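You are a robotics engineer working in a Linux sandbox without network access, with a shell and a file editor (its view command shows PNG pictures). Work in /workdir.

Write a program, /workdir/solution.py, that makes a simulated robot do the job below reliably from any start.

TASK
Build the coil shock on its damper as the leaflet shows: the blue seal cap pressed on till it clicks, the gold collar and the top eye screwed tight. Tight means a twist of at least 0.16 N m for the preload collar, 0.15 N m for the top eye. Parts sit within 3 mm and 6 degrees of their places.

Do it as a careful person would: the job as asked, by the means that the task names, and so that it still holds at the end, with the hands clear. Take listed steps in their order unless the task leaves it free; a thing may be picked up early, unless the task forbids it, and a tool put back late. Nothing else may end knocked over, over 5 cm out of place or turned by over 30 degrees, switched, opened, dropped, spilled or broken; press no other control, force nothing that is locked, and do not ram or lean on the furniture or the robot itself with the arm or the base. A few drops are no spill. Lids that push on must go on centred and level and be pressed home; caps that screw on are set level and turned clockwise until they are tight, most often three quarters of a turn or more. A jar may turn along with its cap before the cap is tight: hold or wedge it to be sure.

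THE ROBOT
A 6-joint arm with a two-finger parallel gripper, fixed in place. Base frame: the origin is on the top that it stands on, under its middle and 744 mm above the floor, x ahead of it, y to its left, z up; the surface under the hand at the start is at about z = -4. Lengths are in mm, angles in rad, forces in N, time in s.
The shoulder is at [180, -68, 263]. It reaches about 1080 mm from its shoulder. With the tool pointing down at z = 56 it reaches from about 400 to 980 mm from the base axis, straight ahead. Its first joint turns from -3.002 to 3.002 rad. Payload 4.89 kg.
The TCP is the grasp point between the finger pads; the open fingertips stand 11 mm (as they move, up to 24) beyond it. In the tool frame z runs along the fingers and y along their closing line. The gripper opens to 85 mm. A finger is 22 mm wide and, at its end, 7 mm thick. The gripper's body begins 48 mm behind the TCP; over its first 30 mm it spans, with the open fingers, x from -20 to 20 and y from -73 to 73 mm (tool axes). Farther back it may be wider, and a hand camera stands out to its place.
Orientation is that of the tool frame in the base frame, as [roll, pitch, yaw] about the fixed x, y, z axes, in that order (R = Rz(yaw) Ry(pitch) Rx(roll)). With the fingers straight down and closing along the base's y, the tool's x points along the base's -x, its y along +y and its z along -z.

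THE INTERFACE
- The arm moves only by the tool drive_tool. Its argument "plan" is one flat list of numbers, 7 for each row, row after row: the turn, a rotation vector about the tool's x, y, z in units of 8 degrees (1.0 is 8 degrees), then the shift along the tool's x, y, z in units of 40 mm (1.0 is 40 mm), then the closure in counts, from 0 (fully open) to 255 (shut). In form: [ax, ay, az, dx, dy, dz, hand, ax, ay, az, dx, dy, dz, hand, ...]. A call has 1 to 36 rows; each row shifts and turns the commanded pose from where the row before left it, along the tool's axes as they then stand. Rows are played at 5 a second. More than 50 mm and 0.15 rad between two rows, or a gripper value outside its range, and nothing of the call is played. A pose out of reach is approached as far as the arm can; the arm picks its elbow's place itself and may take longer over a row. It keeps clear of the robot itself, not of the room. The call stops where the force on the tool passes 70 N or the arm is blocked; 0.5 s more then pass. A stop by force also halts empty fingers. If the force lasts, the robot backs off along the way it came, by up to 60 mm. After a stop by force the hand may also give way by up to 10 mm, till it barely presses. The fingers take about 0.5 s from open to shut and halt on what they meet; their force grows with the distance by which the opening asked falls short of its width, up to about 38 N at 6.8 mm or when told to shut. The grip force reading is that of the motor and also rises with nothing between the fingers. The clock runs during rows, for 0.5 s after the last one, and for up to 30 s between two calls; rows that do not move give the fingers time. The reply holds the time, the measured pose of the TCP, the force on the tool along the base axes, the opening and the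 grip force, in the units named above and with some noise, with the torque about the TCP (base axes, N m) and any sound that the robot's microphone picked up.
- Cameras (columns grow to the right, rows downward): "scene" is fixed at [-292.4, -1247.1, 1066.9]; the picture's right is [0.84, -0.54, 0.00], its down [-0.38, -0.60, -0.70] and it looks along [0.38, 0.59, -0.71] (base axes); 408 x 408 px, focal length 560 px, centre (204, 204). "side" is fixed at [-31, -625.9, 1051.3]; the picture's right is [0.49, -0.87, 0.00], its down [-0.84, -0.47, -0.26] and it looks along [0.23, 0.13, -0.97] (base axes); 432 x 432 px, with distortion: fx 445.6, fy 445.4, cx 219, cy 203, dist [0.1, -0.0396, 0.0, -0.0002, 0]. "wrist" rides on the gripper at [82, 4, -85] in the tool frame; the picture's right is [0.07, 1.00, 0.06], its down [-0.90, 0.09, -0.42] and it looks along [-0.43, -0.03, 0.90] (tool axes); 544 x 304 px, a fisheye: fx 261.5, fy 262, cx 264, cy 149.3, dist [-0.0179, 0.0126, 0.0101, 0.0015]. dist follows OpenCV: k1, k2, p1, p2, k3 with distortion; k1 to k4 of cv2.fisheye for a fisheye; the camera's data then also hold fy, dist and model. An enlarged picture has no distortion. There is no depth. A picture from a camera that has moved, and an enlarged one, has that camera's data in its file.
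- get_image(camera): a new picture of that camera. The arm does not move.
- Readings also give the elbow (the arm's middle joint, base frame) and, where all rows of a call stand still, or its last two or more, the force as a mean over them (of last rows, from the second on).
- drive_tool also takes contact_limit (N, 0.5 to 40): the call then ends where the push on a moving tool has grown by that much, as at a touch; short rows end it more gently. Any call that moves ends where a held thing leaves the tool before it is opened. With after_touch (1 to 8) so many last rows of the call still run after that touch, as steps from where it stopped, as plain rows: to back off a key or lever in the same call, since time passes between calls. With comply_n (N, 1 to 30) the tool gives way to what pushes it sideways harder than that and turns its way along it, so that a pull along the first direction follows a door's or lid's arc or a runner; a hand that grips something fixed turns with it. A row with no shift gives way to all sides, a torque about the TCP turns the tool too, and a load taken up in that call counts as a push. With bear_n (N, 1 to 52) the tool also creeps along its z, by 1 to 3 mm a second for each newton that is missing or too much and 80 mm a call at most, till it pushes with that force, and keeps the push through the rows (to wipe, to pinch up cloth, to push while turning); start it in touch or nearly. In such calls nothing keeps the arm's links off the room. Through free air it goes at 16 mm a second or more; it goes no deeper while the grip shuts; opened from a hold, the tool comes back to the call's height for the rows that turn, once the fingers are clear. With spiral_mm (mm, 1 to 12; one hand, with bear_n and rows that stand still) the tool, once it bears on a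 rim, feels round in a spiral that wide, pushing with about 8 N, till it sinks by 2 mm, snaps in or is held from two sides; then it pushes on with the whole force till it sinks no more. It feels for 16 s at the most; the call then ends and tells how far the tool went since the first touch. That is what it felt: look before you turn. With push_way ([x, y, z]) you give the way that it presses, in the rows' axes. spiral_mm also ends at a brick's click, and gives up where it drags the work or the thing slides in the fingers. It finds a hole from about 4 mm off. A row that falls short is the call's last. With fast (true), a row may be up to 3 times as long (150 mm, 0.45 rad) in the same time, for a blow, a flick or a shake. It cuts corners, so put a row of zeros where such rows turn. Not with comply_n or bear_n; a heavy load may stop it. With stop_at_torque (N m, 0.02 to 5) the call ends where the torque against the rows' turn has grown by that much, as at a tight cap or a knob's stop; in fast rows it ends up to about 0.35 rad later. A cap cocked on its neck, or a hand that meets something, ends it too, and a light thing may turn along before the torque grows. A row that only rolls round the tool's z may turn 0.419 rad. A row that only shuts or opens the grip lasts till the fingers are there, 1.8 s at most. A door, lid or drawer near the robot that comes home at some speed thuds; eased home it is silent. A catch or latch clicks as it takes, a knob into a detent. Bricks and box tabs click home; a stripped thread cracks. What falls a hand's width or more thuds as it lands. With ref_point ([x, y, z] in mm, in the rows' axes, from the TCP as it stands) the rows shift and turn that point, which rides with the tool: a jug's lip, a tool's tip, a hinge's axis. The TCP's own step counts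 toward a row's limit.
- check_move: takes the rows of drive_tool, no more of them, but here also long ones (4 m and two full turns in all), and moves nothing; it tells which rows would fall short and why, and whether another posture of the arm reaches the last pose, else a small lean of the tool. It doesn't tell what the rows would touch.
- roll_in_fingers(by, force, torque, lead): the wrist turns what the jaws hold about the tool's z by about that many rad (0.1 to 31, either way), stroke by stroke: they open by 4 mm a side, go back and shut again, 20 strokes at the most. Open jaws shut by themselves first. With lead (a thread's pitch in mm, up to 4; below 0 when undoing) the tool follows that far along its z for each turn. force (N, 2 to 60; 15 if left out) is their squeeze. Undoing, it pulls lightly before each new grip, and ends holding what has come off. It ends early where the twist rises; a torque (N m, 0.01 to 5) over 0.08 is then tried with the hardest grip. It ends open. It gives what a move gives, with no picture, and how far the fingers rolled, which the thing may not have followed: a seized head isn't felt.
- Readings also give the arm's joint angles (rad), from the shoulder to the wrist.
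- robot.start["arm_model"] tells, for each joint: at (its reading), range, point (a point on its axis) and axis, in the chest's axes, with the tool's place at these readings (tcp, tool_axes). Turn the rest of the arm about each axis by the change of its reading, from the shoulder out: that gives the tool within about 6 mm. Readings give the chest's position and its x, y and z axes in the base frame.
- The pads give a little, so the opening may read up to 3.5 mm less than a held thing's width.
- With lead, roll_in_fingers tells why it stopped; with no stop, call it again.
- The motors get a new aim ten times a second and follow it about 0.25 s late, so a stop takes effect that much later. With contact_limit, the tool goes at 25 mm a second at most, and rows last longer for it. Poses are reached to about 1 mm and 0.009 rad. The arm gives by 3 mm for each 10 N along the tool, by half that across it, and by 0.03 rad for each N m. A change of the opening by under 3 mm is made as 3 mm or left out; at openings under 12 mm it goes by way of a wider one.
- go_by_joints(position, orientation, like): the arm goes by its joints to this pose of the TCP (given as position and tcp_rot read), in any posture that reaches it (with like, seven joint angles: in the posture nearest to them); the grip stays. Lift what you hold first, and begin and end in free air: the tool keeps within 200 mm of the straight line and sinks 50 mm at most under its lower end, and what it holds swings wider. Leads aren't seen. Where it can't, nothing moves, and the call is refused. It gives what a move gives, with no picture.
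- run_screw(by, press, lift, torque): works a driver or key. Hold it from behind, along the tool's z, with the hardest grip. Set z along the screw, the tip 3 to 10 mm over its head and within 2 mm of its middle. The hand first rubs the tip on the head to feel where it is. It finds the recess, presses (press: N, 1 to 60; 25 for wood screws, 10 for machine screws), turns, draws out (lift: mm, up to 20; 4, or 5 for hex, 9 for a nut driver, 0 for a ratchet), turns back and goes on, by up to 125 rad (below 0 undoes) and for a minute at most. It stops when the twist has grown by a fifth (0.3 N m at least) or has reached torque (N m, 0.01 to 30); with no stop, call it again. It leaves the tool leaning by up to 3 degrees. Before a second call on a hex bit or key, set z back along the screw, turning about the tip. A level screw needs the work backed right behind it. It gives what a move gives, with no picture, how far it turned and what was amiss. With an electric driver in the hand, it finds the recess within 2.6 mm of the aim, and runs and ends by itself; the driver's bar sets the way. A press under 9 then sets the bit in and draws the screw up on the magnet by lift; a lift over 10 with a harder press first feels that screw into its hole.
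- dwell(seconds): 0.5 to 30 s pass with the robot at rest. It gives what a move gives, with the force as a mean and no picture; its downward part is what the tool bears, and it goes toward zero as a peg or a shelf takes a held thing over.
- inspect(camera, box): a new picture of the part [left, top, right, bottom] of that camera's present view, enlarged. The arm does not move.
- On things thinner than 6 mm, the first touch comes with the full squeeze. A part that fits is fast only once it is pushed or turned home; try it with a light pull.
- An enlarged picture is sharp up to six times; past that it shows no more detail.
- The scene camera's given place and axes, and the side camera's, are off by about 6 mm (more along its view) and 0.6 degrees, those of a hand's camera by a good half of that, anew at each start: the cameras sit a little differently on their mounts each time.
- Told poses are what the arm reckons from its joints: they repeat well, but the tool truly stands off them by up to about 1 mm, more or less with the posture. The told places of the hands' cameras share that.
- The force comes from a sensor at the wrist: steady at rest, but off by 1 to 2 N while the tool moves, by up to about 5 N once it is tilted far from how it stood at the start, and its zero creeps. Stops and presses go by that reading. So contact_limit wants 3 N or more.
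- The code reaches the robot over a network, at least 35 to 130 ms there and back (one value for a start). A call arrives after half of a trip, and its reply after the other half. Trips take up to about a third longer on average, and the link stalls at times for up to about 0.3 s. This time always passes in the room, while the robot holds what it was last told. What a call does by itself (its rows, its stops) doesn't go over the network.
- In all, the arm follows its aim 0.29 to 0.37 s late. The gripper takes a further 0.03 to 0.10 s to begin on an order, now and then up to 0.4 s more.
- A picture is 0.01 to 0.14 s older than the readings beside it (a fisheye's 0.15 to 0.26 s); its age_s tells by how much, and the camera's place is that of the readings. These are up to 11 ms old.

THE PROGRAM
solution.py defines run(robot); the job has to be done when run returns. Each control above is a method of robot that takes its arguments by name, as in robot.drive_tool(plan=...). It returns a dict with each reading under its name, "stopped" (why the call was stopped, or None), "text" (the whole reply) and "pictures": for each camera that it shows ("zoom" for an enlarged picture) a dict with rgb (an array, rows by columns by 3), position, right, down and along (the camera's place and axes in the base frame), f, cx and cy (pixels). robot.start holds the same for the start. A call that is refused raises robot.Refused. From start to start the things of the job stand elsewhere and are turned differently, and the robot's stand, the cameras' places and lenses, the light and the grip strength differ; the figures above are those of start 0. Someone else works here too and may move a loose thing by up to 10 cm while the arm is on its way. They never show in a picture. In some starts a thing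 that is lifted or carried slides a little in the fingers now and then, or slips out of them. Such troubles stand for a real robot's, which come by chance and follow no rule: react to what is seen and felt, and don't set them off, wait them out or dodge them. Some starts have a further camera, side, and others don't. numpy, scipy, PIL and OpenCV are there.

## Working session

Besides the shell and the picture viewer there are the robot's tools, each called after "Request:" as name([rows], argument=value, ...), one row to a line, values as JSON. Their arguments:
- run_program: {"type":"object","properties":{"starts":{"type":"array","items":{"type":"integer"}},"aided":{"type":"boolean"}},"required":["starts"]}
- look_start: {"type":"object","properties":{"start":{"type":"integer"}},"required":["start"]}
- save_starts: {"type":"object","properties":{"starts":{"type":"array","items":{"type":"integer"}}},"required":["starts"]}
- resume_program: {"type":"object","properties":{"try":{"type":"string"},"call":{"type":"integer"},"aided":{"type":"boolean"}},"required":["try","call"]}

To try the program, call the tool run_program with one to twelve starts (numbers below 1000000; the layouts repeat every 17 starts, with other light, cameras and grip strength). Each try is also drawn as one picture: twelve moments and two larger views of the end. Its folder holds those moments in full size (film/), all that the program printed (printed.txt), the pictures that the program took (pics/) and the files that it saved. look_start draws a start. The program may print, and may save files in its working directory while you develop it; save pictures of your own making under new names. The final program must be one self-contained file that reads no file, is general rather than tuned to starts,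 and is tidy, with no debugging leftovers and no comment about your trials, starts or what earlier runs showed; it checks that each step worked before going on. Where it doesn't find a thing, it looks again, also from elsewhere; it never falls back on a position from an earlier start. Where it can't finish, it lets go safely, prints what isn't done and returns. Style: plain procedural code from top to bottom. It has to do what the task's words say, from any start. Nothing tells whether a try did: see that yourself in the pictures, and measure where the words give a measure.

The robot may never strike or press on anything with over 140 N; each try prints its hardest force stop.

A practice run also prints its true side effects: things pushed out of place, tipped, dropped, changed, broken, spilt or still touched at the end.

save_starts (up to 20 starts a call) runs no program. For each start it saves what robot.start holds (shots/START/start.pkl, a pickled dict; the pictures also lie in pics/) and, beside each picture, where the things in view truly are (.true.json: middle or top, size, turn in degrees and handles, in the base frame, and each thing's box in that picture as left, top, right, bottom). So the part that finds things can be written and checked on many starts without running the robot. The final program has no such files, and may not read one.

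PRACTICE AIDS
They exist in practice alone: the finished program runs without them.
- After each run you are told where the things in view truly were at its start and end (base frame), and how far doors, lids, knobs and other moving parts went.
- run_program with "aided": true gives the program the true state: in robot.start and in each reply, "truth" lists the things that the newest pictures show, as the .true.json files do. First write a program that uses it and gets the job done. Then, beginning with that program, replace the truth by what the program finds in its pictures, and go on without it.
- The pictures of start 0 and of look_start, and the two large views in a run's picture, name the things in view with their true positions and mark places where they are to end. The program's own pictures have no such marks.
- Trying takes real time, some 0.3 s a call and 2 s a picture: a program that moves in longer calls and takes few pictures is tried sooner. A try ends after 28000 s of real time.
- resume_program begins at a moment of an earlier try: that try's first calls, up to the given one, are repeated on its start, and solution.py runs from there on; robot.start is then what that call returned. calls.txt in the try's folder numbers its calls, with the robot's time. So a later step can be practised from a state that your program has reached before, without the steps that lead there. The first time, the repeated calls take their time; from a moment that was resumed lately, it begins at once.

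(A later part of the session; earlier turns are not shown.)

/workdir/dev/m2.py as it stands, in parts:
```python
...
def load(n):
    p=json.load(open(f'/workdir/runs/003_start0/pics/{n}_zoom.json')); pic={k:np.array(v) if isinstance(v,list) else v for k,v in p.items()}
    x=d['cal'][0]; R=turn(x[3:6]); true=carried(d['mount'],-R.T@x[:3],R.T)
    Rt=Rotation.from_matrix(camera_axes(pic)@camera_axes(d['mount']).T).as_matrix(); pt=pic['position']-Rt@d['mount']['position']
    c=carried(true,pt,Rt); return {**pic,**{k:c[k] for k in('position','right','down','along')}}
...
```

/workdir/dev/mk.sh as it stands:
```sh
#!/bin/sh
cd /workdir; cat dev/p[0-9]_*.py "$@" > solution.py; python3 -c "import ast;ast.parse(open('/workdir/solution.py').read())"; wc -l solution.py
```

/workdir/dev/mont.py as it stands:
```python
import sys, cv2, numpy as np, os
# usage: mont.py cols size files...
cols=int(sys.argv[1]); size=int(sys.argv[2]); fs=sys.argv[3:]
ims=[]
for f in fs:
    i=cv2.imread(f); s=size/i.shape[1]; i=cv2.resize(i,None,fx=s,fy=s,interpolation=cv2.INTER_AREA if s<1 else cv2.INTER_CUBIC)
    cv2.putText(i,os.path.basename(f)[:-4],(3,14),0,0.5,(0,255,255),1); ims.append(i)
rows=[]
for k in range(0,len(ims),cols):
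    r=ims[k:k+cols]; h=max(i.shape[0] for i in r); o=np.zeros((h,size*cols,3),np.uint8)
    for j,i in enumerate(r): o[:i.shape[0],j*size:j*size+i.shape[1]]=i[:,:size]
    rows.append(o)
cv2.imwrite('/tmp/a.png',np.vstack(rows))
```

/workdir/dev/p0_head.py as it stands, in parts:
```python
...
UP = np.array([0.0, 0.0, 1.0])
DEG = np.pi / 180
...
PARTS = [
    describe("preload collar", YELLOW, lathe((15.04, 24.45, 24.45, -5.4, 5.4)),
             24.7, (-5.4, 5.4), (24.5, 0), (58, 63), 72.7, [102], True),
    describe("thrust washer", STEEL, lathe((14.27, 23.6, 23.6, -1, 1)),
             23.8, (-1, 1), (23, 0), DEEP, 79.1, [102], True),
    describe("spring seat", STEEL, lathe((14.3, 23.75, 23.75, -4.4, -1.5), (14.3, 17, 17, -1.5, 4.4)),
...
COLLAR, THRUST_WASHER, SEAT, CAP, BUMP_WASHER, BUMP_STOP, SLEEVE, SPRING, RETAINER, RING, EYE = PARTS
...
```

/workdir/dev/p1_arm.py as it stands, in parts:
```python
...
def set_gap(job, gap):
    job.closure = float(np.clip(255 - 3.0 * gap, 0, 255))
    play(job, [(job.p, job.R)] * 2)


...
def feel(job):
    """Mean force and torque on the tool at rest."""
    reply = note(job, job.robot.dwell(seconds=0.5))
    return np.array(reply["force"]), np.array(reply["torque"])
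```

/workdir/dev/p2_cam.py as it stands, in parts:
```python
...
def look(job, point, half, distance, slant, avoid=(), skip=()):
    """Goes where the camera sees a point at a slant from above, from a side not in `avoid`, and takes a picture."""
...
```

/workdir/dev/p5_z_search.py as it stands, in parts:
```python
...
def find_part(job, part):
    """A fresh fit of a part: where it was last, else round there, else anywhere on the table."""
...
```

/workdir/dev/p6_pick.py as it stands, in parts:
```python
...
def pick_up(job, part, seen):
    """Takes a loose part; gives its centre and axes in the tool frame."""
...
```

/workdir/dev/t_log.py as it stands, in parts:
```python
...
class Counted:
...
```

```bash
cd /workdir; grep -h "INSTALL" runs/026_start35/log.txt; cut -c1-200 runs/026_start35/log.txt | head -150
```

```text
   192 #97   === INSTALL 0 preload collar real 203 cpu 75
   707 #627  === INSTALL 1 thrust washer real 755 cpu 85
   751 #661  === INSTALL 2 spring seat real 802 cpu 87
   814 #701  === INSTALL 3 seal cap real 867 cpu 88
   896 #757  === INSTALL 4 bump washer real 947 cpu 90
   976 #800  === INSTALL 5 bump stop real 1042 cpu 91
  1050 #854  === INSTALL 6 dust sleeve real 1119 cpu 92
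  1117 #906  === INSTALL 7 coil spring real 1183 cpu 94
  1187 #955  === INSTALL 8 spring retainer real 1307 cpu 97
  1247 #1005 === INSTALL 9 rebound ring real 1364 cpu 98
  1311 #1075 === INSTALL 10 top eye real 1438 cpu 101
    11 #9     find_stand  [ 252.  -472.2   -4. ] -> [[ 244.  -476.2   -4. ] [pic pic pic]] 
    11 #9     find_leaflet  [pic pic pic] -> [[ 509.6 -484. ] [ 1.  -0.1]] 
    14 #14      fit calibrate_camera <[ 1.5 -3.2 -1.4] ax[-0.0, 0.0, 1.0] score=0.96 f001>
    14 #14     calibrate_camera  -> True 
    14 #15     fit measure_damper <[ 248.6 -468.4  -18. ] ax[0.0, 0.0, 1.0] score=0.72 f002>
    18 #18     fit measure_damper <[ 246.3 -471.7  -17.9] ax[0.0, 0.0, 1.0] score=0.75 f003>
    23 #21     fit measure_damper <[ 254.1 -467.6  -19.3] ax[0.0, 0.0, 1.0] score=0.72 f004>
    23 #21    measure_damper  [ 244.  -476.2   -4. ] -> <[ 250.  -472.1   -7.9] ax[0.0, 0.0, 1.0] score=0.72> 
    23 #21   find_damper  -> None [ 250.  -472.1   -7.9] scale 0.9958 h 184.2 {'name': 'shock damper', 'centre': [250.0, -472.0, 83.0], 'size': [118.0, 89.0, 184.0], 'yaw': 80.0, 'tilt': 0, 'foot_top_
    45 #47   search  coil spring [pic pic pic] {
    45 #47    examine  coil spring [ 179.  -702.1   32.4] {
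    51 #50     is preload collar <[ 186.6 -706.4    7.6] ax[-0.0, 0.0, 1.0] score=0.90 merit=1.00 f005>
    51 #50     is dust sleeve <[ 177.9 -706.9    3.1] ax[-0.99, -0.05, 0.09] score=0.58 merit=0.59>
    51 #50     mark  preload collar [ 186.6 -706.4    7.6] .. -> None 
    51 #50    } examine -> None TRUE [414.0, -187.0, 41.0] yaw 17.0 tilt 0
    51 #50    examine  coil spring [ 395.  -186.1   32.4] {
    60 #53     is coil spring <[ 414.3 -188.3   40. ] ax[0.0, -0.0, 1.0] score=0.84 merit=0.91 f006>
    60 #53     is spring retainer <[ 416.6 -188.9   15.5] ax[0.0, -0.0, 1.0] score=0.58 merit=0.58>
    60 #53     mark  coil spring [ 414.3 -188.3   40. ] .. -> None 
    60 #53    } examine -> <[ 414.3 -188.3   40. ] ax[0.0, -0.0, 1.0] score=0.84 merit=0.91 f006> TRUE [414.0, -187.0, 41.0] yaw 17.0 tilt 0
    60 #53   } search -> <[ 414.3 -188.3   40. ] ax[0.0, -0.0, 1.0] score=0.84 merit=0.91 f006> head 0 lean 0 gap 85.2
    60 #53   search  dust sleeve [pic pic pic] {
    60 #53    examine  dust sleeve [ 410.  -684.1   22.7] {
    69 #56     is dust sleeve <[ 407.3 -682.4   22.2] ax[-0.0, 0.0, 1.0] score=0.89 merit=0.97 f008>
    69 #56     mark  dust sleeve [ 407.3 -682.4   22.2] .. -> None 
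    69 #56    } examine -> <[ 407.3 -682.4   22.2] ax[-0.0, 0.0, 1.0] score=0.89 merit=0.97 f008> TRUE [407.0, -682.0, 22.0] yaw 2.0 tilt 0
    69 #56   } search -> <[ 407.3 -682.4   22.2] ax[-0.0, 0.0, 1.0] score=0.89 merit=0.97 f008> head 0 lean -0 gap 85.2
    69 #56   search  seal cap [pic pic pic] {
    69 #56    examine  seal cap [ 278.  -168.1    8.1] {
    78 #59     is seal cap <[ 276.7 -166.6    7.7] ax[-0.0, 0.0, 1.0] score=0.85 merit=1.00 f009>
    78 #59     mark  seal cap [ 276.7 -166.6    7.7] .. -> None 
    78 #59    } examine -> <[ 276.7 -166.6    7.7] ax[-0.0, 0.0, 1.0] score=0.85 merit=1.00 f009> TRUE [277.0, -167.0, 6.0] yaw -18.0 tilt 0
    78 #59   } search -> <[ 276.7 -166.6    7.7] ax[-0.0, 0.0, 1.0] score=0.85 merit=1.00 f009> head -0 lean 0 gap 85.2
    78 #59   search  spring retainer [pic pic pic] {
    78 #59    examine  spring retainer [ 305.  -282.1    8.1] {
    86 #62     is spring retainer <[ 304.2 -280.7    6.6] ax[0.0, 0.0, 1.0] score=0.85 merit=0.99 f011>
    86 #62     is thrust washer <[ 304.  -280.5    9.1] ax[-0.0, 0.0, 1.0] score=0.46 merit=0.56>
    86 #62     is spring seat <[ 304.5 -281.1    5.5] ax[-0.01, -0.01, -1.0] score=0.51 merit=0.62>
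    86 #62     mark  spring retainer [ 304.2 -280.7    6.6] .. -> None 
    86 #62    } examine -> <[ 304.2 -280.7    6.6] ax[0.0, 0.0, 1.0] score=0.85 merit=0.99 f011> TRUE [304.0, -281.0, 5.0] yaw 120.0 tilt 0
    86 #62   } search -> <[ 304.2 -280.7    6.6] ax[0.0, 0.0, 1.0] score=0.85 merit=0.99 f011> head 1 lean -0 gap 85.2
    86 #62   search  bump washer [pic pic pic] {
    86 #62    examine  bump washer [ 191.  -756.1    8.1] {
    96 #65     is bump washer <[ 189.2 -756.4   12.1] ax[-0.04, 0.12, 0.99] score=0.76 merit=0.91 f012>
    96 #65     mark  bump washer [ 189.2 -756.4   12.1] .. -> None 
    96 #65    } examine -> <[ 189.2 -756.4   12.1] ax[-0.04, 0.12, 0.99] score=0.76 merit=0.91 f012> TRUE [189.0, -754.0, 15.0] yaw -100.0 tilt 0
    96 #65   } search -> <[ 189.2 -756.4   12.1] ax[-0.04, 0.12, 0.99] score=0.76 merit=0.91 f012> head 0 lean 0 gap 85.2
    96 #65   search  spring seat [pic pic pic] {
    96 #65    examine  spring seat [ 347.  -744.1    8.1] {
   104 #68     is spring seat <[ 345.5 -745.1   14.8] ax[-0.0, 0.0, 1.0] score=0.87 merit=1.00 f013>
   104 #68     is thrust washer <[ 345.3 -744.6   13. ] ax[-0.0, 0.0, 1.0] score=0.81 merit=0.93 f014>
   113 #71     is spring seat <[ 345.7 -745.8   14.9] ax[-0.0, 0.0, 1.0] score=0.84 merit=0.97 f015>
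   113 #71     is thrust washer <[ 345.3 -745.9   13. ] ax[-0.0, 0.0, 1.0] score=0.77 merit=0.89 f017>
   113 #71     is spring retainer <[ 342.5 -747.5   14.3] ax[0.0, -0.0, 1.0] score=0.49 merit=0.58>
   113 #71     mark  spring seat [ 345.7 -745.8   14.9] .. -> None 
   113 #71    } examine -> <[ 345.7 -745.8   14.9] ax[-0.0, 0.0, 1.0] score=0.84 merit=0.97 f015> TRUE [346.0, -745.0, 14.0] yaw -80.0 tilt 0
   113 #71   } search -> <[ 345.7 -745.8   14.9] ax[-0.0, 0.0, 1.0] score=0.84 merit=0.97 f015> head 91 lean -0 gap 85.2
   113 #71   search  thrust washer [pic pic pic] {
   113 #71    examine  thrust washer [ 392.  -318.1    8.1] {
   122 #74     is thrust washer <[ 391.6 -319.4   16.1] ax[0.0, 0.0, 1.0] score=0.81 merit=0.95 f018>
   122 #74     is spring seat <[ 391.8 -319.2   11.7] ax[0.01, 0.01, -1.0] score=0.77 merit=0.90 f020>
   122 #74     is spring retainer <[ 391.7 -319.3   11.9] ax[-0.0, -0.0, 1.0] score=0.58 merit=0.67>
   130 #77     is thrust washer <[ 391.8 -318.9   13.8] ax[0.0, -0.0, 1.0] score=0.75 merit=0.89 f021>
   130 #77     is spring seat <[ 390.2 -320.3    7.1] ax[-0.09, -0.05, -0.99] score=0.58 merit=0.71>
   130 #77     is spring retainer <[ 391.4 -319.1    9.2] ax[0.0, 0.0, 1.0] score=0.55 merit=0.65>
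   130 #77     mark  thrust washer [ 391.8 -318.9   13.8] .. -> None 
   130 #77    } examine -> <[ 391.8 -318.9   13.8] ax[0.0, -0.0, 1.0] score=0.75 merit=0.89 f021> TRUE [392.0, -318.0, 15.0] yaw -90.0 tilt 0
   130 #77   } search -> <[ 391.8 -318.9   13.8] ax[0.0, -0.0, 1.0] score=0.75 merit=0.89 f021> head 76 lean 42 gap 85.2
   130 #77   search  rebound ring [pic pic pic] {
   130 #77    examine  rebound ring [ 299.  -630.1    8.1] {
   140 #80     is rebound ring <[ 299.5 -631.3    6.4] ax[0.0, 0.0, 1.0] score=0.70 merit=0.85 f023>
   140 #80     mark  rebound ring [ 299.5 -631.3    6.4] .. -> None 
   140 #80    } examine -> <[ 299.5 -631.3    6.4] ax[0.0, 0.0, 1.0] score=0.70 merit=0.85 f023> TRUE [300.0, -631.0, 5.0] yaw -97.0 tilt 0
   140 #80   } search -> <[ 299.5 -631.3    6.4] ax[0.0, 0.0, 1.0] score=0.70 merit=0.85 f023> head 61 lean 0 gap 85.2
   140 #80   search  top eye [pic pic pic] {
   140 #80    examine  top eye [119.   56.9   8.1] {
   158 #84    } examine -> None TRUE [315.0, -693.0, 10.0] yaw -110.0 tilt 98
   158 #84    examine  top eye [ 134.  -165.1    8.1] {
   163 #87    } examine -> None TRUE [315.0, -693.0, 10.0] yaw -110.0 tilt 98
   163 #87    examine  top eye [224.   77.9   8.1] {
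   170 #90    } examine -> None TRUE [315.0, -693.0, 10.0] yaw -110.0 tilt 98
   170 #90    examine  top eye [ 317.  -696.1    8.1] {
   183 #94     is top eye <[ 309.8 -691.2   10.3] ax[-0.92, 0.36, -0.14] score=0.80 merit=0.92 f024>
   183 #94     mark  top eye [ 309.8 -691.2   10.3] .. -> None 
   183 #94    } examine -> <[ 309.8 -691.2   10.3] ax[-0.92, 0.36, -0.14] score=0.80 merit=0.92 f024> TRUE [315.0, -693.0, 10.0] yaw -110.0 tilt 98
   183 #94   } search -> <[ 309.8 -691.2   10.3] ax[-0.92, 0.36, -0.14] score=0.80 merit=0.92 f024> head 0 lean 0 gap 85.2
   183 #94   search  bump stop [pic pic pic] {
   183 #94    examine  bump stop [ 212.  -213.1    8.1] {
   192 #97     is bump stop <[ 210.6 -212.5    9.4] ax[0.0, -0.0, 1.0] score=0.78 merit=0.87 f025>
   192 #97     mark  bump stop [ 210.6 -212.5    9.4] .. -> None 
   192 #97    } examine -> <[ 210.6 -212.5    9.4] ax[0.0, -0.0, 1.0] score=0.78 merit=0.87 f025> TRUE [211.0, -213.0, 10.0] yaw -108.0 tilt 0
   192 #97   } search -> <[ 210.6 -212.5    9.4] ax[0.0, -0.0, 1.0] score=0.78 merit=0.87 f025> head 1 lean 42 gap 85.2
   192 #97   === INSTALL 0 preload collar real 203 cpu 75
   195 #98   examine  preload collar [ 186.6 -706.4    7.6] {
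   201 #101   is thrust washer <[ 190.2 -707.4   18.6] ax[-0.0, 0.0, 1.0] score=0.63 merit=0.77 f027>
   201 #101   is spring seat <[ 190.4 -707.5   15.1] ax[0.03, -0.01, -1.0] score=0.69 merit=0.81 f028>
   216 #105   is preload collar <[ 186.2 -706.8    8.1] ax[0.0, 0.0, 1.0] score=0.83 merit=0.90 f029>
   216 #105   mark  preload collar [ 186.2 -706.8    8.1] .. -> None 
   216 #105  } examine -> <[ 186.2 -706.8    8.1] ax[0.0, 0.0, 1.0] score=0.83 merit=0.90 f029> TRUE [186.0, -706.0, 6.0] yaw -45.0 tilt 0
   216 #105  pick_up  preload collar <[ 186.2 -706.8    8.1] ax[0.0, 0.0, 1.0] score=0.83 merit=0.90 f029> {
   220 #107   hover  preload collar <[ 186.2 -706.8    8.1] ax[0.0, 0.0, 1.0] score=0.83 merit=0.90 f029> -> [.. 2.24 1.01] head -152 lean 58 gap 85.2
   220 #108   fit pick_up <[ 185.6 -706.3    8.8] ax[0.0, 0.0, 1.0] score=0.79 f030>
   232 #116  } pick_up -> <[-8.5 -0.  17. ] ax[0.85, -0.0, -0.53]> head -152 lean 58 gap 48.8
   242 #119  carry_to_rod  preload collar <[-8.5 -0.  17. ] ax[0.85, -0.0, -0.53]> 75 -> None head 68 lean 59 gap 48.8
   242 #119  sight_held  preload collar <[-8.5 -0.  17. ] ax[0.85, -0.0, -0.53]> {
   242 #120   fit sight_held <[-8.6 -0.1 16.8] ax[0.85, -0.0, -0.53] score=0.73 f031>
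   242 #120   fit sight_held <[-8.6 -0.1 16.8] ax[0.85, 0.0, -0.53] score=0.73 f032>
   242 #120  } sight_held -> <[-8.7 -0.1 16.9] ax[0.85, -0.0, -0.53] score=0.73 f031> head 68 lean 59 gap 48.8
   242 #121   fit sight_rod <[ 250.4 -472.    -7.9] ax[0.0, 0.0, 1.0] score=0.72 f033>
   242 #121  sight_rod  -> True [ 250.4 -472.    -7.9]
   242 #121  lower_onto_rod  preload collar <[-8.7 -0.1 16.9] ax[0.85, -0.0, -0.53] score=0.73 f031> {
   251 #125   sink  [-13.2  -0.1  19.7] 106 4 5 -> True [-0.3 -0.4] z 106.6
   260 #132   sink  [-13.2  -0.1  19.7] 98 0.60 -> True [0.1 0.1] z 98.0
   262 #133   sink  [-13.2  -0.1  19.7] 81.10 4 5 -> True [0.1 0.1] z 81.1
   266 #135    !  stopped in row 12: the force on the tool changed by as much as was asked; the commanded po [ 260.6 -470.6   86.6] [-0.4, -1.1, -0.7] 48.8
   266 #135   sink  [-13.2  -0.1  19.7] 73.10 0.60 -> False [0.5 0.2] z 73.1
   266 #135  } lower_onto_rod -> True landed -2.0 F [-0.4, -1.1, -0.7]
   278 #145  twist  preload collar 3.77 3.00 -> True head -110 lean 58 gap 48.0
   282 #148  sight_on_damper  preload collar {
   284 #151   fit fit_on_damper <[ 250.3 -471.8   68.8] ax[0.0, -0.0, 1.0] score=0.72 f034>
   284 #151  } sight_on_damper -> <[ 250.3 -471.8   68.8] ax[0.0, -0.0, 1.0] score=0.72 height=76.98 f034> TRUE [250.0, -472.0, 68.0] yaw 13.0 tilt 0
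   284 #151  screw_tight  preload collar <[ 250.3 -471.8   68.8] ax[0.0, -0.0, 1.0] score=0.72 height=76.98 f034> {
   304 #168   reach_in  [-7.2  0.  14.9] 76.98 1.01 .. -> None head 74 lean 58 gap 62.0
   307 #172   fit screw_tight <[ 249.9 -471.9   -7.9] ax[0.0, 0.0, 1.0] score=0.67 f035>
   307 #172   fit fit_on_damper <[ 250.  -472.2   68.8] ax[0.0, 0.0, 1.0] score=0.74 f036>
   330 #187   twist  preload collar 4.08 1.50 -> True head -98 lean 58 gap 48.4
   339 #191   fit screw_tight <[ 250.3 -471.9   -7.9] ax[0.0, 0.0, 1.0] score=0.68 f037>
   339 #191   fit fit_on_damper <[ 250.5 -472.2   67.4] ax[0.0, 0.0, 1.0] score=0.73 f038>
   353 #200    !  stopped in row 7: the torque grew by the amount asked; the commanded pose is now the measu [ 253.2 -478.7   80.9] [2.3, 1.1, -0.2] 47.6
   353 #200   twist  preload collar 4.08 1.50 -> False head 0 lean 58 gap 47.6
   353 #200   wring  48.80 {
   355 #202    twist_felt  -> 0.45 
   358 #206    twist_felt  -> 0.39 
   360 #209    twist_felt  -> 0.42 
   362 #212    twist_felt  -> 0.37 
   364 #215    twist_felt  -> 0.35 
   366 #218    twist_felt  -> 0.38 
   368 #221    twist_felt  -> 0.48 
   370 #224    twist_felt  -> 0.41 
   372 #227    twist_felt  -> 0.47 
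   374 #230    twist_felt  -> 0.45 
   376 #233    twist_felt  -> 0.37 
   378 #236    twist_felt  -> 0.47 
   380 #239    twist_felt  -> 0.39 
   382 #242    twist_felt  -> 0.45 
   384 #245    twist_felt  -> 0.42 
   386 #248    twist_felt  -> 0.39 
   388 #251    twist_felt  -> 0.47 
   390 #254    twist_felt  -> 0.44 
   392 #257    twist_felt  -> 0.38 
```

View /workdir/runs/026_start41/film.png

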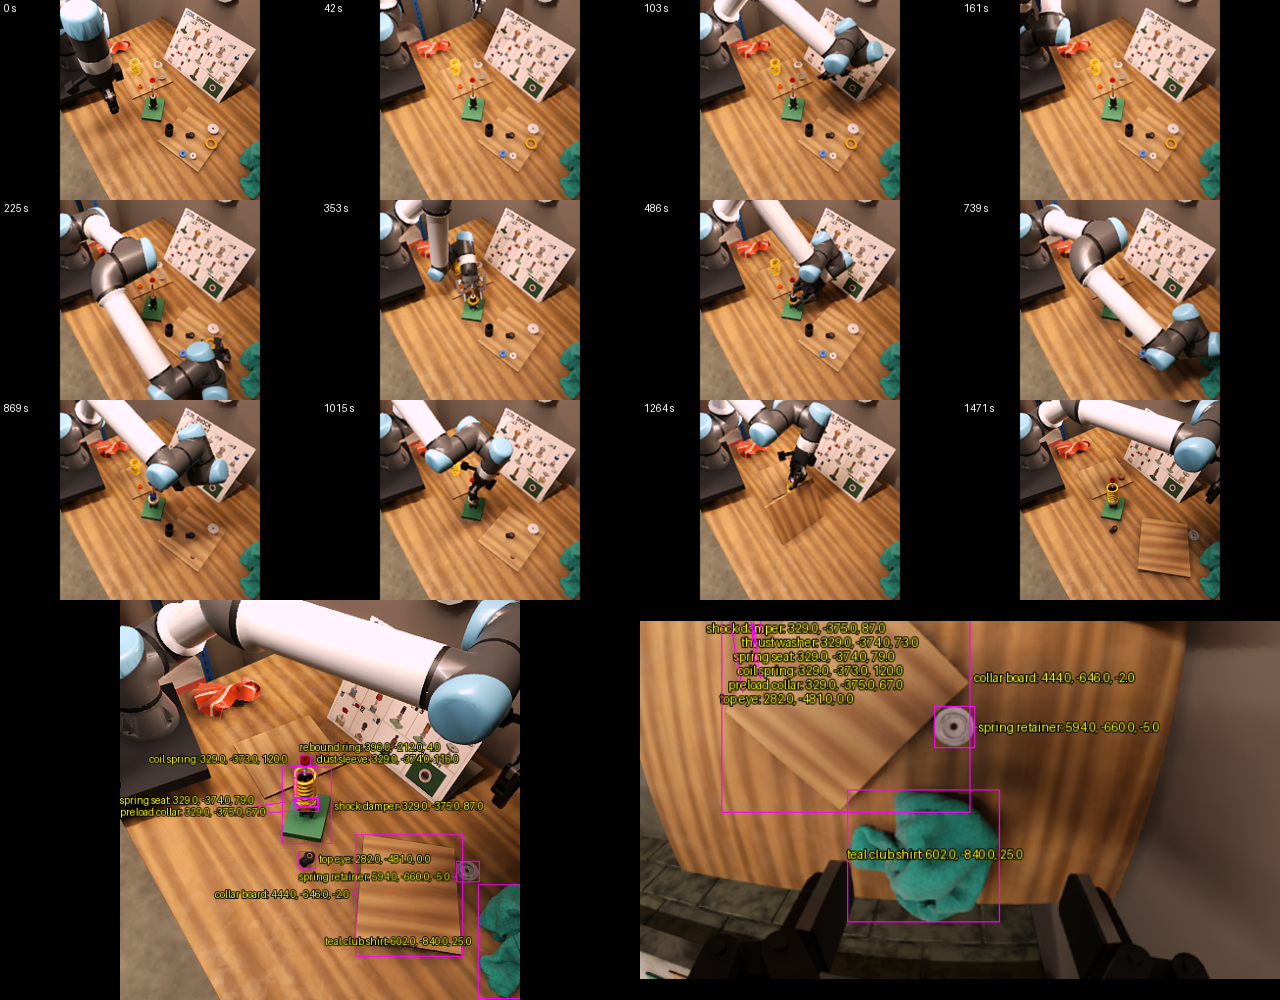

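```bash
cd /workdir; awk '/INSTALL 8/,0' runs/026_start41/log.txt | cut -c1-190 | grep -v " mark \| is " | head -70
```

```text
  1099 #881  === INSTALL 8 spring retainer real 1248 cpu 90
  1102 #882  examine  spring retainer [ 519.4 -600.1   12.5] {
  1105 #885  } examine -> <[ 520.  -600.6   11.2] ax[-0.0, 0.0, 1.0] score=0.80 merit=0.91 f101> TRUE [519.0, -600.0, 13.0] yaw -106.0 tilt 0
  1105 #885  pick_up  spring retainer <[ 520.  -600.6   11.2] ax[-0.0, 0.0, 1.0] score=0.80 merit=0.91 f101> {
  1107 #887   hover  spring retainer <[ 520.  -600.6   11.2] ax[-0.0, 0.0, 1.0] score=0.80 merit=0.91 f101> -> [.. 5.26 0.38] head -6 lean 22 gap 84.9
  1107 #888   fit pick_up <[ 519.8 -600.1   11.7] ax[-0.0, 0.0, 1.0] score=0.79 f102>
  1121 #898  } pick_up -> <[-4.   0.  21.2] ax[0.38, -0.0, -0.93]> head -7 lean 22 gap 49.6
  1122 #900  free_hand  spring retainer the part left the fingers {
  1123 #901  } free_hand -> None head -4 lean 22 gap 40.0
  1125 #902  examine  spring retainer [ 444.  -516.6    4.2] {
  1127 #905  } examine -> None TRUE [500.0, -570.0, 13.0] yaw -100.0 tilt 1
  1132 #912  search  spring retainer [pic pic] {
  1132 #912   examine  spring retainer [ 502.1 -569.5    6.1] {
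  1135 #915   } examine -> <[ 499.8 -569.7   13.6] ax[0.0, 0.0, 1.0] score=0.84 merit=0.95 f103> TRUE [500.0, -570.0, 13.0] yaw -100.0 tilt 1
  1135 #915  } search -> <[ 499.8 -569.7   13.6] ax[0.0, 0.0, 1.0] score=0.84 merit=0.95 f103> head -31 lean -0 gap 84.9
  1135 #915  pick_up  spring retainer <[ 499.8 -569.7   13.6] ax[0.0, 0.0, 1.0] score=0.84 merit=0.95 f103> {
  1140 #917   hover  spring retainer <[ 499.8 -569.7   13.6] ax[0.0, 0.0, 1.0] score=0.84 merit=0.95 f103> -> [.. 2.25 0.38] head 1 lean 22 gap 84.9
  1140 #918   fit pick_up <[ 500.8 -570.    12.4] ax[0.0, 0.0, 1.0] score=0.73 f104>
  1154 #929  } pick_up -> <[-4.1  0.  21.2] ax[0.37, -0.0, -0.93]> head 1 lean 22 gap 49.6
  1156 #931  carry_to_rod  spring retainer <[-4.1  0.  21.2] ax[0.37, -0.0, -0.93]> 0 -> None head -0 lean 21 gap 48.7
  1156 #931  sight_held  spring retainer <[-4.1  0.  21.2] ax[0.37, -0.0, -0.93]> {
  1156 #932   fit sight_held <[-4.4  0.2 22.4] ax[0.37, -0.0, -0.93] score=0.20 f105>
  1156 #932   fit sight_held <[-1.7  0.1 20.3] ax[0.4, -0.06, -0.92] score=0.22 f106>
  1156 #932   fit sight_held <[-9.2  0.4 18.2] ax[-0.16, -0.03, -0.99] score=0.44 f107>
  1156 #932  } sight_held -> <[-8.4  0.4 17.3] ax[-0.16, -0.03, -0.99] score=0.44 f107> head -0 lean 21 gap 48.7
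  1156 #933   fit sight_rod <[ 329.9 -375.5  -10.8] ax[0.0, 0.0, 1.0] score=0.92 f108>
  1156 #933  sight_rod  -> True [ 329.9 -375.5  -10.8]
  1156 #933  lower_onto_rod  spring retainer <[-8.4  0.4 17.3] ax[-0.16, -0.03, -0.99] score=0.44 f107> {
  1161 #936   sink  [-7.7  0.5 21.9] 189 4 5 -> True [ 0.  -0.5] z 189.0
  1165 #938    !  stopped in row 11: the force on the tool changed by as much as was asked; the commanded po [ 322.8 -366.5  202.1] [3.7, -5.0, -2.6] 48.7
  1165 #938   sink  [-7.7  0.5 21.9] 181 0.60 -> False [-0.6 -0.2] z 182.2
  1168 #939   bear_down  4 2 -> None {'spiral_mm': 2} [ 329.5 -371.8  200.2] [1.0, 0.7, 0.0] {'the tool went since the first touch': [7.0, -5.7, -2.2]}
  1168 #939   sink  [-7.7  0.5 21.9] 181 0.60 -> True [ 5.9 -5.2] z 180.2
  1170 #940    !  stopped in row 2: the force on the tool changed by as much as was asked; the commanded pos [ 329.8 -371.9  199.8] [0.3, 0.4, -1.7] 48.7
  1170 #940   sink  [-7.7  0.5 21.9] 164.90 4 5 -> False [ 6.2 -5.3] z 179.8
  1171 #941    !  stopped in row 5: the force on the tool changed by as much as was asked; the commanded pos [ 329.4 -371.4  199.7] [1.3, 0.1, -1.4] 48.7
  1171 #941   sink  [-7.7  0.5 21.9] 156.90 0.60 -> False [ 5.8 -4.8] z 179.7
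  1188 #942   bear_down  4 2 -> None {'spiral_mm': 2} [ 331.6 -373.5  198.3] [-0.3, 0.6, 1.2] {'the tool went since the first touch': [2.5, -1.6, -1.3]}
  1190 #943    !  stopped in row 4: the force on the tool changed by as much as was asked; the commanded pos [ 331.3 -373.6  198.4] [-0.1, 0.3, -0.5] 48.4
  1190 #943   sink  [-7.7  0.5 21.9] 156.90 0.60 -> False [ 7.4 -7.3] z 178.6
  1207 #944   bear_down  6 2 -> None {'spiral_mm': 3} [ 331.6 -376.   197.1] [0.1, 3.6, 3.4] {'the tool went since the first touch': [0.2, -2.1, -1.4]}
  1208 #945    !  stopped in row 4: the force on the tool changed by as much as was asked; the commanded pos [ 331.  -375.9  197.4] [0.9, 2.0, -0.4] 48.4
  1208 #945   sink  [-7.7  0.5 21.9] 156.90 0.60 -> False [ 7.  -9.8] z 177.7
  1225 #946   bear_down  8 2 -> None {'spiral_mm': 4} [ 329.7 -377.7  195.8] [1.5, 1.7, 3.5] {'the tool went since the first touch': [-1.0, -1.2, -1.2]}
  1225 #946  } lower_onto_rod -> False landed 17.3 F [1.5, 1.7, 3.5]
  1230 #949  carry_to_rod  spring retainer <[-8.4  0.4 17.3] ax[-0.16, -0.03, -0.99] score=0.44 f107> 45 -> None head 42 lean -9 gap 47.7
  1230 #949  sight_held  spring retainer <[-8.4  0.4 17.3] ax[-0.16, -0.03, -0.99] score=0.44 f107> {
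  1230 #950   fit sight_held <[-12.9   1.   15.8] ax[-0.16, -0.03, -0.99] score=0.08 f109>
  1230 #950   fit sight_held <[-9.9 -0.3 17.7] ax[0.1, -0.1, -0.99] score=0.25 f110>
  1230 #950   fit sight_held <[-8.6 -0.2 18.7] ax[0.36, -0.11, -0.92] score=0.53 f111>
  1230 #950  } sight_held -> <[-7.8 -0.2 17.9] ax[0.36, -0.11, -0.92] score=0.53 f111> head 42 lean -9 gap 47.7
  1230 #951   fit sight_rod <[ 330.  -375.1  -10.8] ax[0.0, 0.0, 1.0] score=0.83 f112>
  1230 #951  sight_rod  -> True [ 330.  -375.1  -10.8]
  1230 #951  lower_onto_rod  spring retainer <[-7.8 -0.2 17.9] ax[0.36, -0.11, -0.92] score=0.53 f111> {
  1235 #954    !  stopped in row 2: the force on the tool changed by as much as was asked; the commanded pos [ 329.2 -373.1  215.1] [4.4, -0.7, -0.2] 47.7
  1235 #954   sink  [-9.5  0.3 22.2] 189 4 5 -> False [-0.4 -0.7] z 191.0
  1236 #955    !  stopped in row 3: the force on the tool changed by as much as was asked; the commanded pos [ 329.2 -373.   215.8] [5.3, -0.2, 0.0] 47.7
  1236 #955   sink  [-9.5  0.3 22.2] 181 0.60 -> False [-0.6 -0.6] z 191.6
  1246 #956   bear_down  4 2 -> None {'spiral_mm': 2} [ 332.8 -368.5  209.8] [1.4, 0.6, 0.7] {'the tool went since the first touch': [3.6, 4.8, -5.7]}
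  1247 #957    !  stopped in row 5: the force on the tool changed by as much as was asked; the commanded pos [ 333.1 -368.2  209.3] [1.4, 0.9, 0.0] 47.7
  1247 #957   sink  [-9.5  0.3 22.2] 181 0.60 -> False [2.7 4.3] z 185.5
  1264 #958   bear_down  6 2 -> None {'spiral_mm': 3} [ 337.  -367.8  201.2] [0.4, 2.4, 7.9] {'the tool went since the first touch': [3.9, 0.1, -7.6]}
  1264 #958   sink  [-9.5  0.3 22.2] 181 0.60 -> True [6.7 4.4] z 177.8
  1265 #959    !  stopped in row 2: the force on the tool changed by as much as was asked; the commanded pos [ 337.  -367.8  201.3] [1.3, 2.0, 1.2] 47.7
  1265 #959   sink  [-9.5  0.3 22.2] 164.90 4 5 -> False [6.7 4.4] z 177.9
  1267 #960    !  stopped in row 5: the force on the tool changed by as much as was asked; the commanded pos [ 337.  -367.4  201.1] [1.1, 1.3, 0.6] 47.7
  1267 #960   sink  [-9.5  0.3 22.2] 156.90 0.60 -> False [6.7 4.8] z 177.8
  1284 #961   bear_down  4 2 -> None {'spiral_mm': 2} [ 336.2 -363.6  198.9] [2.1, -1.4, 2.6] {'the tool went since the first touch': [-1.1, 3.3, -1.9]}
  1285 #962    !  stopped in row 2: the force on the tool changed by as much as was asked; the commanded pos [ 336.3 -363.6  198.8] [0.8, -0.1, 0.7] 48.0
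  1285 #962   sink  [-9.5  0.3 22.2] 156.90 0.60 -> False [6.1 8.6] z 175.6
```

```bash
cd /workdir; awk '/INSTALL 3/,/INSTALL 4/' runs/026_start41/log.txt | cut -c1-170 | grep -v " mark \| is " | head -24; echo;  awk '/INSTALL 0/,/INSTALL 1/' runs/026_start41/log.txt | cut -c1-170 | grep -v " mark \| is \|twist_felt" | tail -n +22 | head -60
```

```text
   671 #599  === INSTALL 3 seal cap real 727 cpu 76
   672 #600  examine  seal cap [ 343.8 -639.7    4.5] {
   676 #603  } examine -> <[ 343.5 -639.3    4.2] ax[-0.0, -0.0, 1.0] score=0.87 merit=1.00 f066> TRUE [343.0, -640.0, 5.0] yaw -11.0 tilt 0
   676 #603  pick_up  seal cap <[ 343.5 -639.3    4.2] ax[-0.0, -0.0, 1.0] score=0.87 merit=1.00 f066> {
   684 #605   hover  seal cap <[ 343.5 -639.3    4.2] ax[-0.0, -0.0, 1.0] score=0.87 merit=1.00 f066> -> [.. -0.79 0.82] head 21 lean 47 gap 85.2
   684 #606   fit pick_up <[ 343.7 -639.9    4.4] ax[-0.0, -0.0, 1.0] score=0.82 f067>
   706 #624  free_hand  seal cap the part left the fingers {
   707 #625  } free_hand -> None head 21 lean 47 gap 19.2
   708 #626  examine  seal cap [ 349.8 -646.7    4.2] {
   715 #629  } examine -> <[ 342.5 -639.8    4.5] ax[-0.0, -0.0, 1.0] score=0.87 merit=1.01 f068> TRUE [342.0, -640.0, 5.0] yaw -8.0 tilt 0
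   715 #629  pick_up  seal cap <[ 342.5 -639.8    4.5] ax[-0.0, -0.0, 1.0] score=0.87 merit=1.01 f068> {
   726 #631   hover  seal cap <[ 342.5 -639.8    4.5] ax[-0.0, -0.0, 1.0] score=0.87 merit=1.01 f068> -> [.. 4.05 0.82] head 27 lean 47 gap 85.2
   726 #632   fit pick_up <[ 342.8 -639.9    4.7] ax[-0.0, -0.0, 1.0] score=0.82 f071>
   745 #647  } pick_up -> <[-8.3  0.  20.5] ax[0.73, 0.0, -0.68]> head 27 lean 47 gap 27.9
   747 #649  carry_to_rod  seal cap <[-8.3  0.  20.5] ax[0.73, 0.0, -0.68]> 0 -> None head -0 lean 47 gap 27.9
   747 #649  sight_held  seal cap <[-8.3  0.  20.5] ax[0.73, 0.0, -0.68]> {
   747 #650   fit sight_held <[-7.6  0.1 20.4] ax[0.73, 0.0, -0.68] score=0.82 f072>
   747 #650   fit sight_held <[-8.1  0.1 20.5] ax[0.71, -0.03, -0.71] score=0.84 f073>
   747 #650  } sight_held -> <[-8.   0.1 20.8] ax[0.73, 0.0, -0.68] score=0.82 f072> head -0 lean 47 gap 27.9
   747 #651   fit sight_rod <[ 330.2 -375.7  -10.8] ax[0.0, 0.0, 1.0] score=0.75 f074>
   747 #651  sight_rod  -> True [ 330.2 -375.7  -10.8]
   747 #651  lower_onto_rod  seal cap <[-8.   0.1 20.8] ax[0.73, 0.0, -0.68] score=0.82 f072> {
   752 #653   sink  [-11.8   0.1  24.4] 161 4 5 -> True [-0.7  0.4] z 161.2
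   756 #655   sink  [-11.8   0.1  24.4] 153 0.60 -> True [ 0.4 -0.2] z 153.5

   281 #293  twist  preload collar 3.77 3.00 -> True head -140 lean 58 gap 51.5
   285 #296  sight_on_damper  preload collar {
   291 #305   fit fit_on_damper <[ 326.7 -379.8   71.9] ax[0.0, -0.0, 1.0] score=0.67 f035>
   291 #305  } sight_on_damper -> <[ 326.7 -379.8   71.9] ax[0.0, -0.0, 1.0] score=0.67 height=78.20 f035> TRUE [327.0, -380.0, 72.0] yaw 49.0 tilt 0
   291 #305  screw_tight  preload collar <[ 326.7 -379.8   71.9] ax[0.0, -0.0, 1.0] score=0.67 height=78.20 f035> {
   311 #315   reach_in  [-7.2  0.  14.4] 78.20 1.01 .. -> None head 74 lean 58 gap 65.1
   315 #317   !  stopped in row 9: the arm was blocked (forearm on something outside); the commanded pose i [ 327.  -367.1   99.5] [0.5, -3.1, -0.6] 65.1
   315 #318   fit screw_tight <[ 326.7 -380.   -10.8] ax[0.0, 0.0, 1.0] score=0.65 f036>
   315 #318   fit fit_on_damper <[ 326.7 -379.6   72. ] ax[-0.0, 0.0, 1.0] score=0.69 f037>
   317 #319   !  stopped in row 2: the arm was blocked (forearm on something outside); the commanded pose i [ 325.5 -368.1   99.5] [0.9, -2.8, -1.0] 65.1
   317 #319  free_hand  preload collar the hand was stopped while lining up {
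   321 #322  } free_hand -> None head 129 lean 58 gap 78.4
   322 #323  sight_on_damper  preload collar {
   330 #337   fit fit_on_damper <[ 326.8 -380.3   71.9] ax[-0.0, 0.0, 1.0] score=0.69 f038>
   330 #337  } sight_on_damper -> <[ 326.8 -380.3   71.9] ax[-0.0, 0.0, 1.0] score=0.69 height=78.24 f038> TRUE [327.0, -380.0, 72.0] yaw 49.0 tilt 0
   330 #337  screw_tight  preload collar <[ 326.8 -380.3   71.9] ax[-0.0, 0.0, 1.0] score=0.69 height=78.24 f038> {
   345 #347   reach_in  [-7.2  0.  14.4] 78.24 1.01 .. -> None head 74 lean 58 gap 65.1
   347 #350   fit screw_tight <[ 327.1 -380.2  -10.8] ax[0.0, 0.0, 1.0] score=0.65 f039>
   347 #350   fit fit_on_damper <[ 327.  -380.    71.5] ax[-0.0, 0.0, 1.0] score=0.66 f040>
   370 #365   twist  preload collar 4.08 1.50 -> True head -105 lean 58 gap 50.5
   380 #369   fit screw_tight <[ 327.8 -379.1  -10.8] ax[0.0, 0.0, 1.0] score=0.65 f041>
   380 #369   fit fit_on_damper <[ 327.8 -378.9   70.6] ax[0.0, 0.0, 1.0] score=0.70 f042>
   399 #381   twist  preload collar 4.08 1.50 -> True head -105 lean 58 gap 50.5
   409 #385   fit screw_tight <[ 328.9 -378.2  -10.8] ax[0.0, 0.0, 1.0] score=0.64 f043>
   409 #385   fit fit_on_damper <[ 328.9 -378.    70. ] ax[-0.0, 0.0, 1.0] score=0.69 f044>
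   426 #396   twist  preload collar 4.08 1.50 -> True head -106 lean 59 gap 50.8
   437 #399   !  stopped in row 35: the arm was blocked (forearm on something outside); the commanded pose  [ 337.8 -376.5   98.6] [1.0, -3.0, -1.3] 64.8
   437 #400   fit screw_tight <[ 329.8 -376.9  -10.8] ax[0.0, 0.0, 1.0] score=0.58 f045>
   437 #400   fit fit_on_damper <[ 329.9 -376.6   69.4] ax[0.0, 0.0, 1.0] score=0.63 f046>
   459 #415   twist  preload collar 4.08 1.50 -> True head -106 lean 59 gap 52.1
   469 #419   fit screw_tight <[ 330.  -375.8  -10.8] ax[0.0, 0.0, 1.0] score=0.58 f047>
   469 #419   fit fit_on_damper <[ 330.1 -375.5   68.4] ax[0.0, 0.0, 1.0] score=0.68 f048>
   477 #424   twist  preload collar 4.08 1.50 -> False head 56 lean 58 gap 51.5
   477 #424   wring  51.82 {
   522 #488   } wring -> False head 26 lean 58 gap 65.1
   527 #492   fit screw_tight <[ 329.7 -375.1  -10.8] ax[0.0, 0.0, 1.0] score=0.62 f049>
   527 #492   fit fit_on_damper <[ 329.7 -374.7   67.7] ax[0.0, 0.0, 1.0] score=0.65 f050>
   548 #506   twist  preload collar 4.08 1.50 -> True head -106 lean 58 gap 52.1
   559 #509   !  stopped in row 35: the arm was blocked (forearm on something outside); the commanded pose  [ 330.3 -362.1   92.7] [0.9, -3.1, -1.0] 64.8
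   559 #510   fit screw_tight <[ 329.9 -375.5  -10.8] ax[0.0, 0.0, 1.0] score=0.66 f051>
   559 #510   fit fit_on_damper <[ 329.8 -375.2   66. ] ax[0.0, 0.0, 1.0] score=0.73 f052>
   567 #516   twist  preload collar 4.08 1.50 -> False head 84 lean 58 gap 50.5
   567 #516   wring  51.82 {
   574 #523   } wring -> True head 83 lean 58 gap 65.7
   577 #525  } screw_tight -> None head 76 lean 58 gap 78.4
   577 #525  sight_on_damper  preload collar {
   580 #528   fit fit_on_damper <[ 330.3 -375.2   66.2] ax[-0.0, 0.0, 1.0] score=0.71 f053>
   580 #528  } sight_on_damper -> <[ 330.3 -375.2   66.2] ax[-0.0, 0.0, 1.0] score=0.71 height=72.82 f053> TRUE [330.0, -375.0, 67.0] yaw -132.0 tilt 0
   580 #528  === INSTALL 1 thrust washer real 636 cpu 73
```

```bash
cd /workdir; R=runs/026_start41; python3 dev/mont.py 4 450 $R/f101.jpg $R/f102.jpg $R/f103.jpg $R/f104.jpg $R/f107.jpg $R/f111.jpg $R/f067.jpg $R/f072.jpg; sed -n '608,626p;889,901p' $R/calls.txt | cut -c1-260; ls $R/film
```

```text
608 686.4 s drive_tool
609 687.5 s drive_tool
610 688.5 s drive_tool
611 689.6 s drive_tool
612 690.6 s drive_tool
613 691.7 s drive_tool
614 694.2 s drive_tool
615 695.2 s drive_tool
616 696.3 s drive_tool
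617 697.4 s drive_tool
618 698.4 s drive_tool
619 699.5 s drive_tool
620 700.6 s drive_tool
621 701.6 s drive_tool
622 702.9 s drive_tool
623 704.4 s drive_tool
624 705.6 s drive_tool
625 706.8 s drive_tool
626 708.3 s drive_tool
889 1109.3 s drive_tool
890 1110.3 s drive_tool
891 1112.8 s drive_tool
892 1113.9 s drive_tool
893 1114.9 s drive_tool
894 1116.0 s drive_tool
895 1117.1 s drive_tool
896 1118.3 s drive_tool
897 1119.6 s drive_tool
898 1120.7 s drive_tool
899 1120.7 s check_move
900 1122.2 s drive_tool
901 1123.4 s drive_tool
00_0s.png
01_42s.png
02_103s.png
03_161s.png
04_225s.png
05_353s.png
06_486s.png
07_739s.png
08_869s.png
09_1015s.png
10_1264s.png
11_1471s.png
```

View /tmp/a.png

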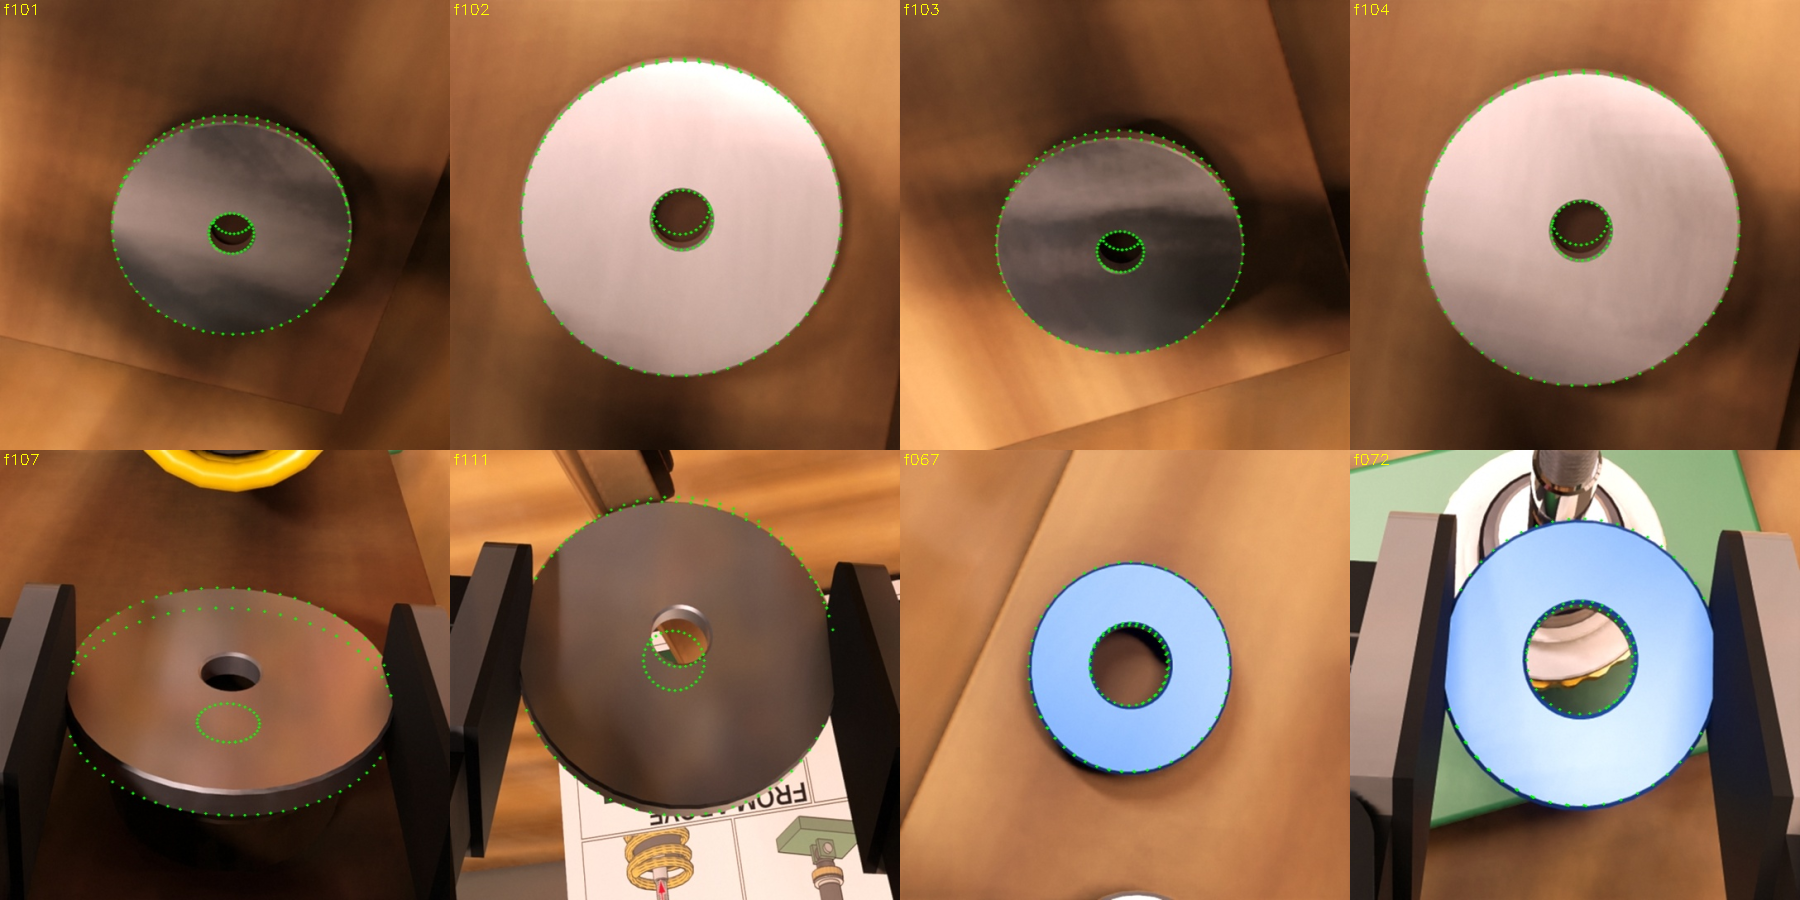

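```bash
cd /workdir; cat >> dev/t_log.py <<'E'
def restore(robot,run,k):
    job=SimpleNamespace(robot=Counted(robot),**pickle.load(open(f'/workdir/runs/{run}/job_{k}.pkl','rb'))); job.done=PARTS[:k]; feel(job); return job
def true(job,*names):
    T={t['name']:t for t in job.robot.get_image(camera='wrist')['truth']}
    return [(n[-6:],T[n]['centre'],T[n]['yaw'],T[n]['tilt']) for n in names if n in T]
E
cat > dev/t_a.py <<'E'
def run(robot):
    job=restore(robot,'026_start41',8); part=RETAINER; job.missed=[]
    set_gap(job,85)
    p=look(job,job.places[part.name],40,170,62*DEG,skip=[part.name]); cv2.imwrite('side.jpg',p['rgb'][...,::-1])
    global shift
    _shift=shift
    def shift(job,by,step=20,**k):
        if job.load and step==4:
            print('closed',job.p,feel(job),job.gap,true(job,part.name,'collar board'))
            for i in range(10):
                _shift(job,1.5*UP); F,M=feel(job); print(job.p,F,M*100,job.gap,true(job,part.name,'collar board') if i%2 else '')
            return True
        if job.load: return True
        return _shift(job,by,step,**k)
    seen=find_part(job,part); print('free',feel(job))
    held=pick_up(job,part,seen)
E
dev/mk.sh dev/t_log.py dev/t_a.py
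```

```text
1526 solution.py
```

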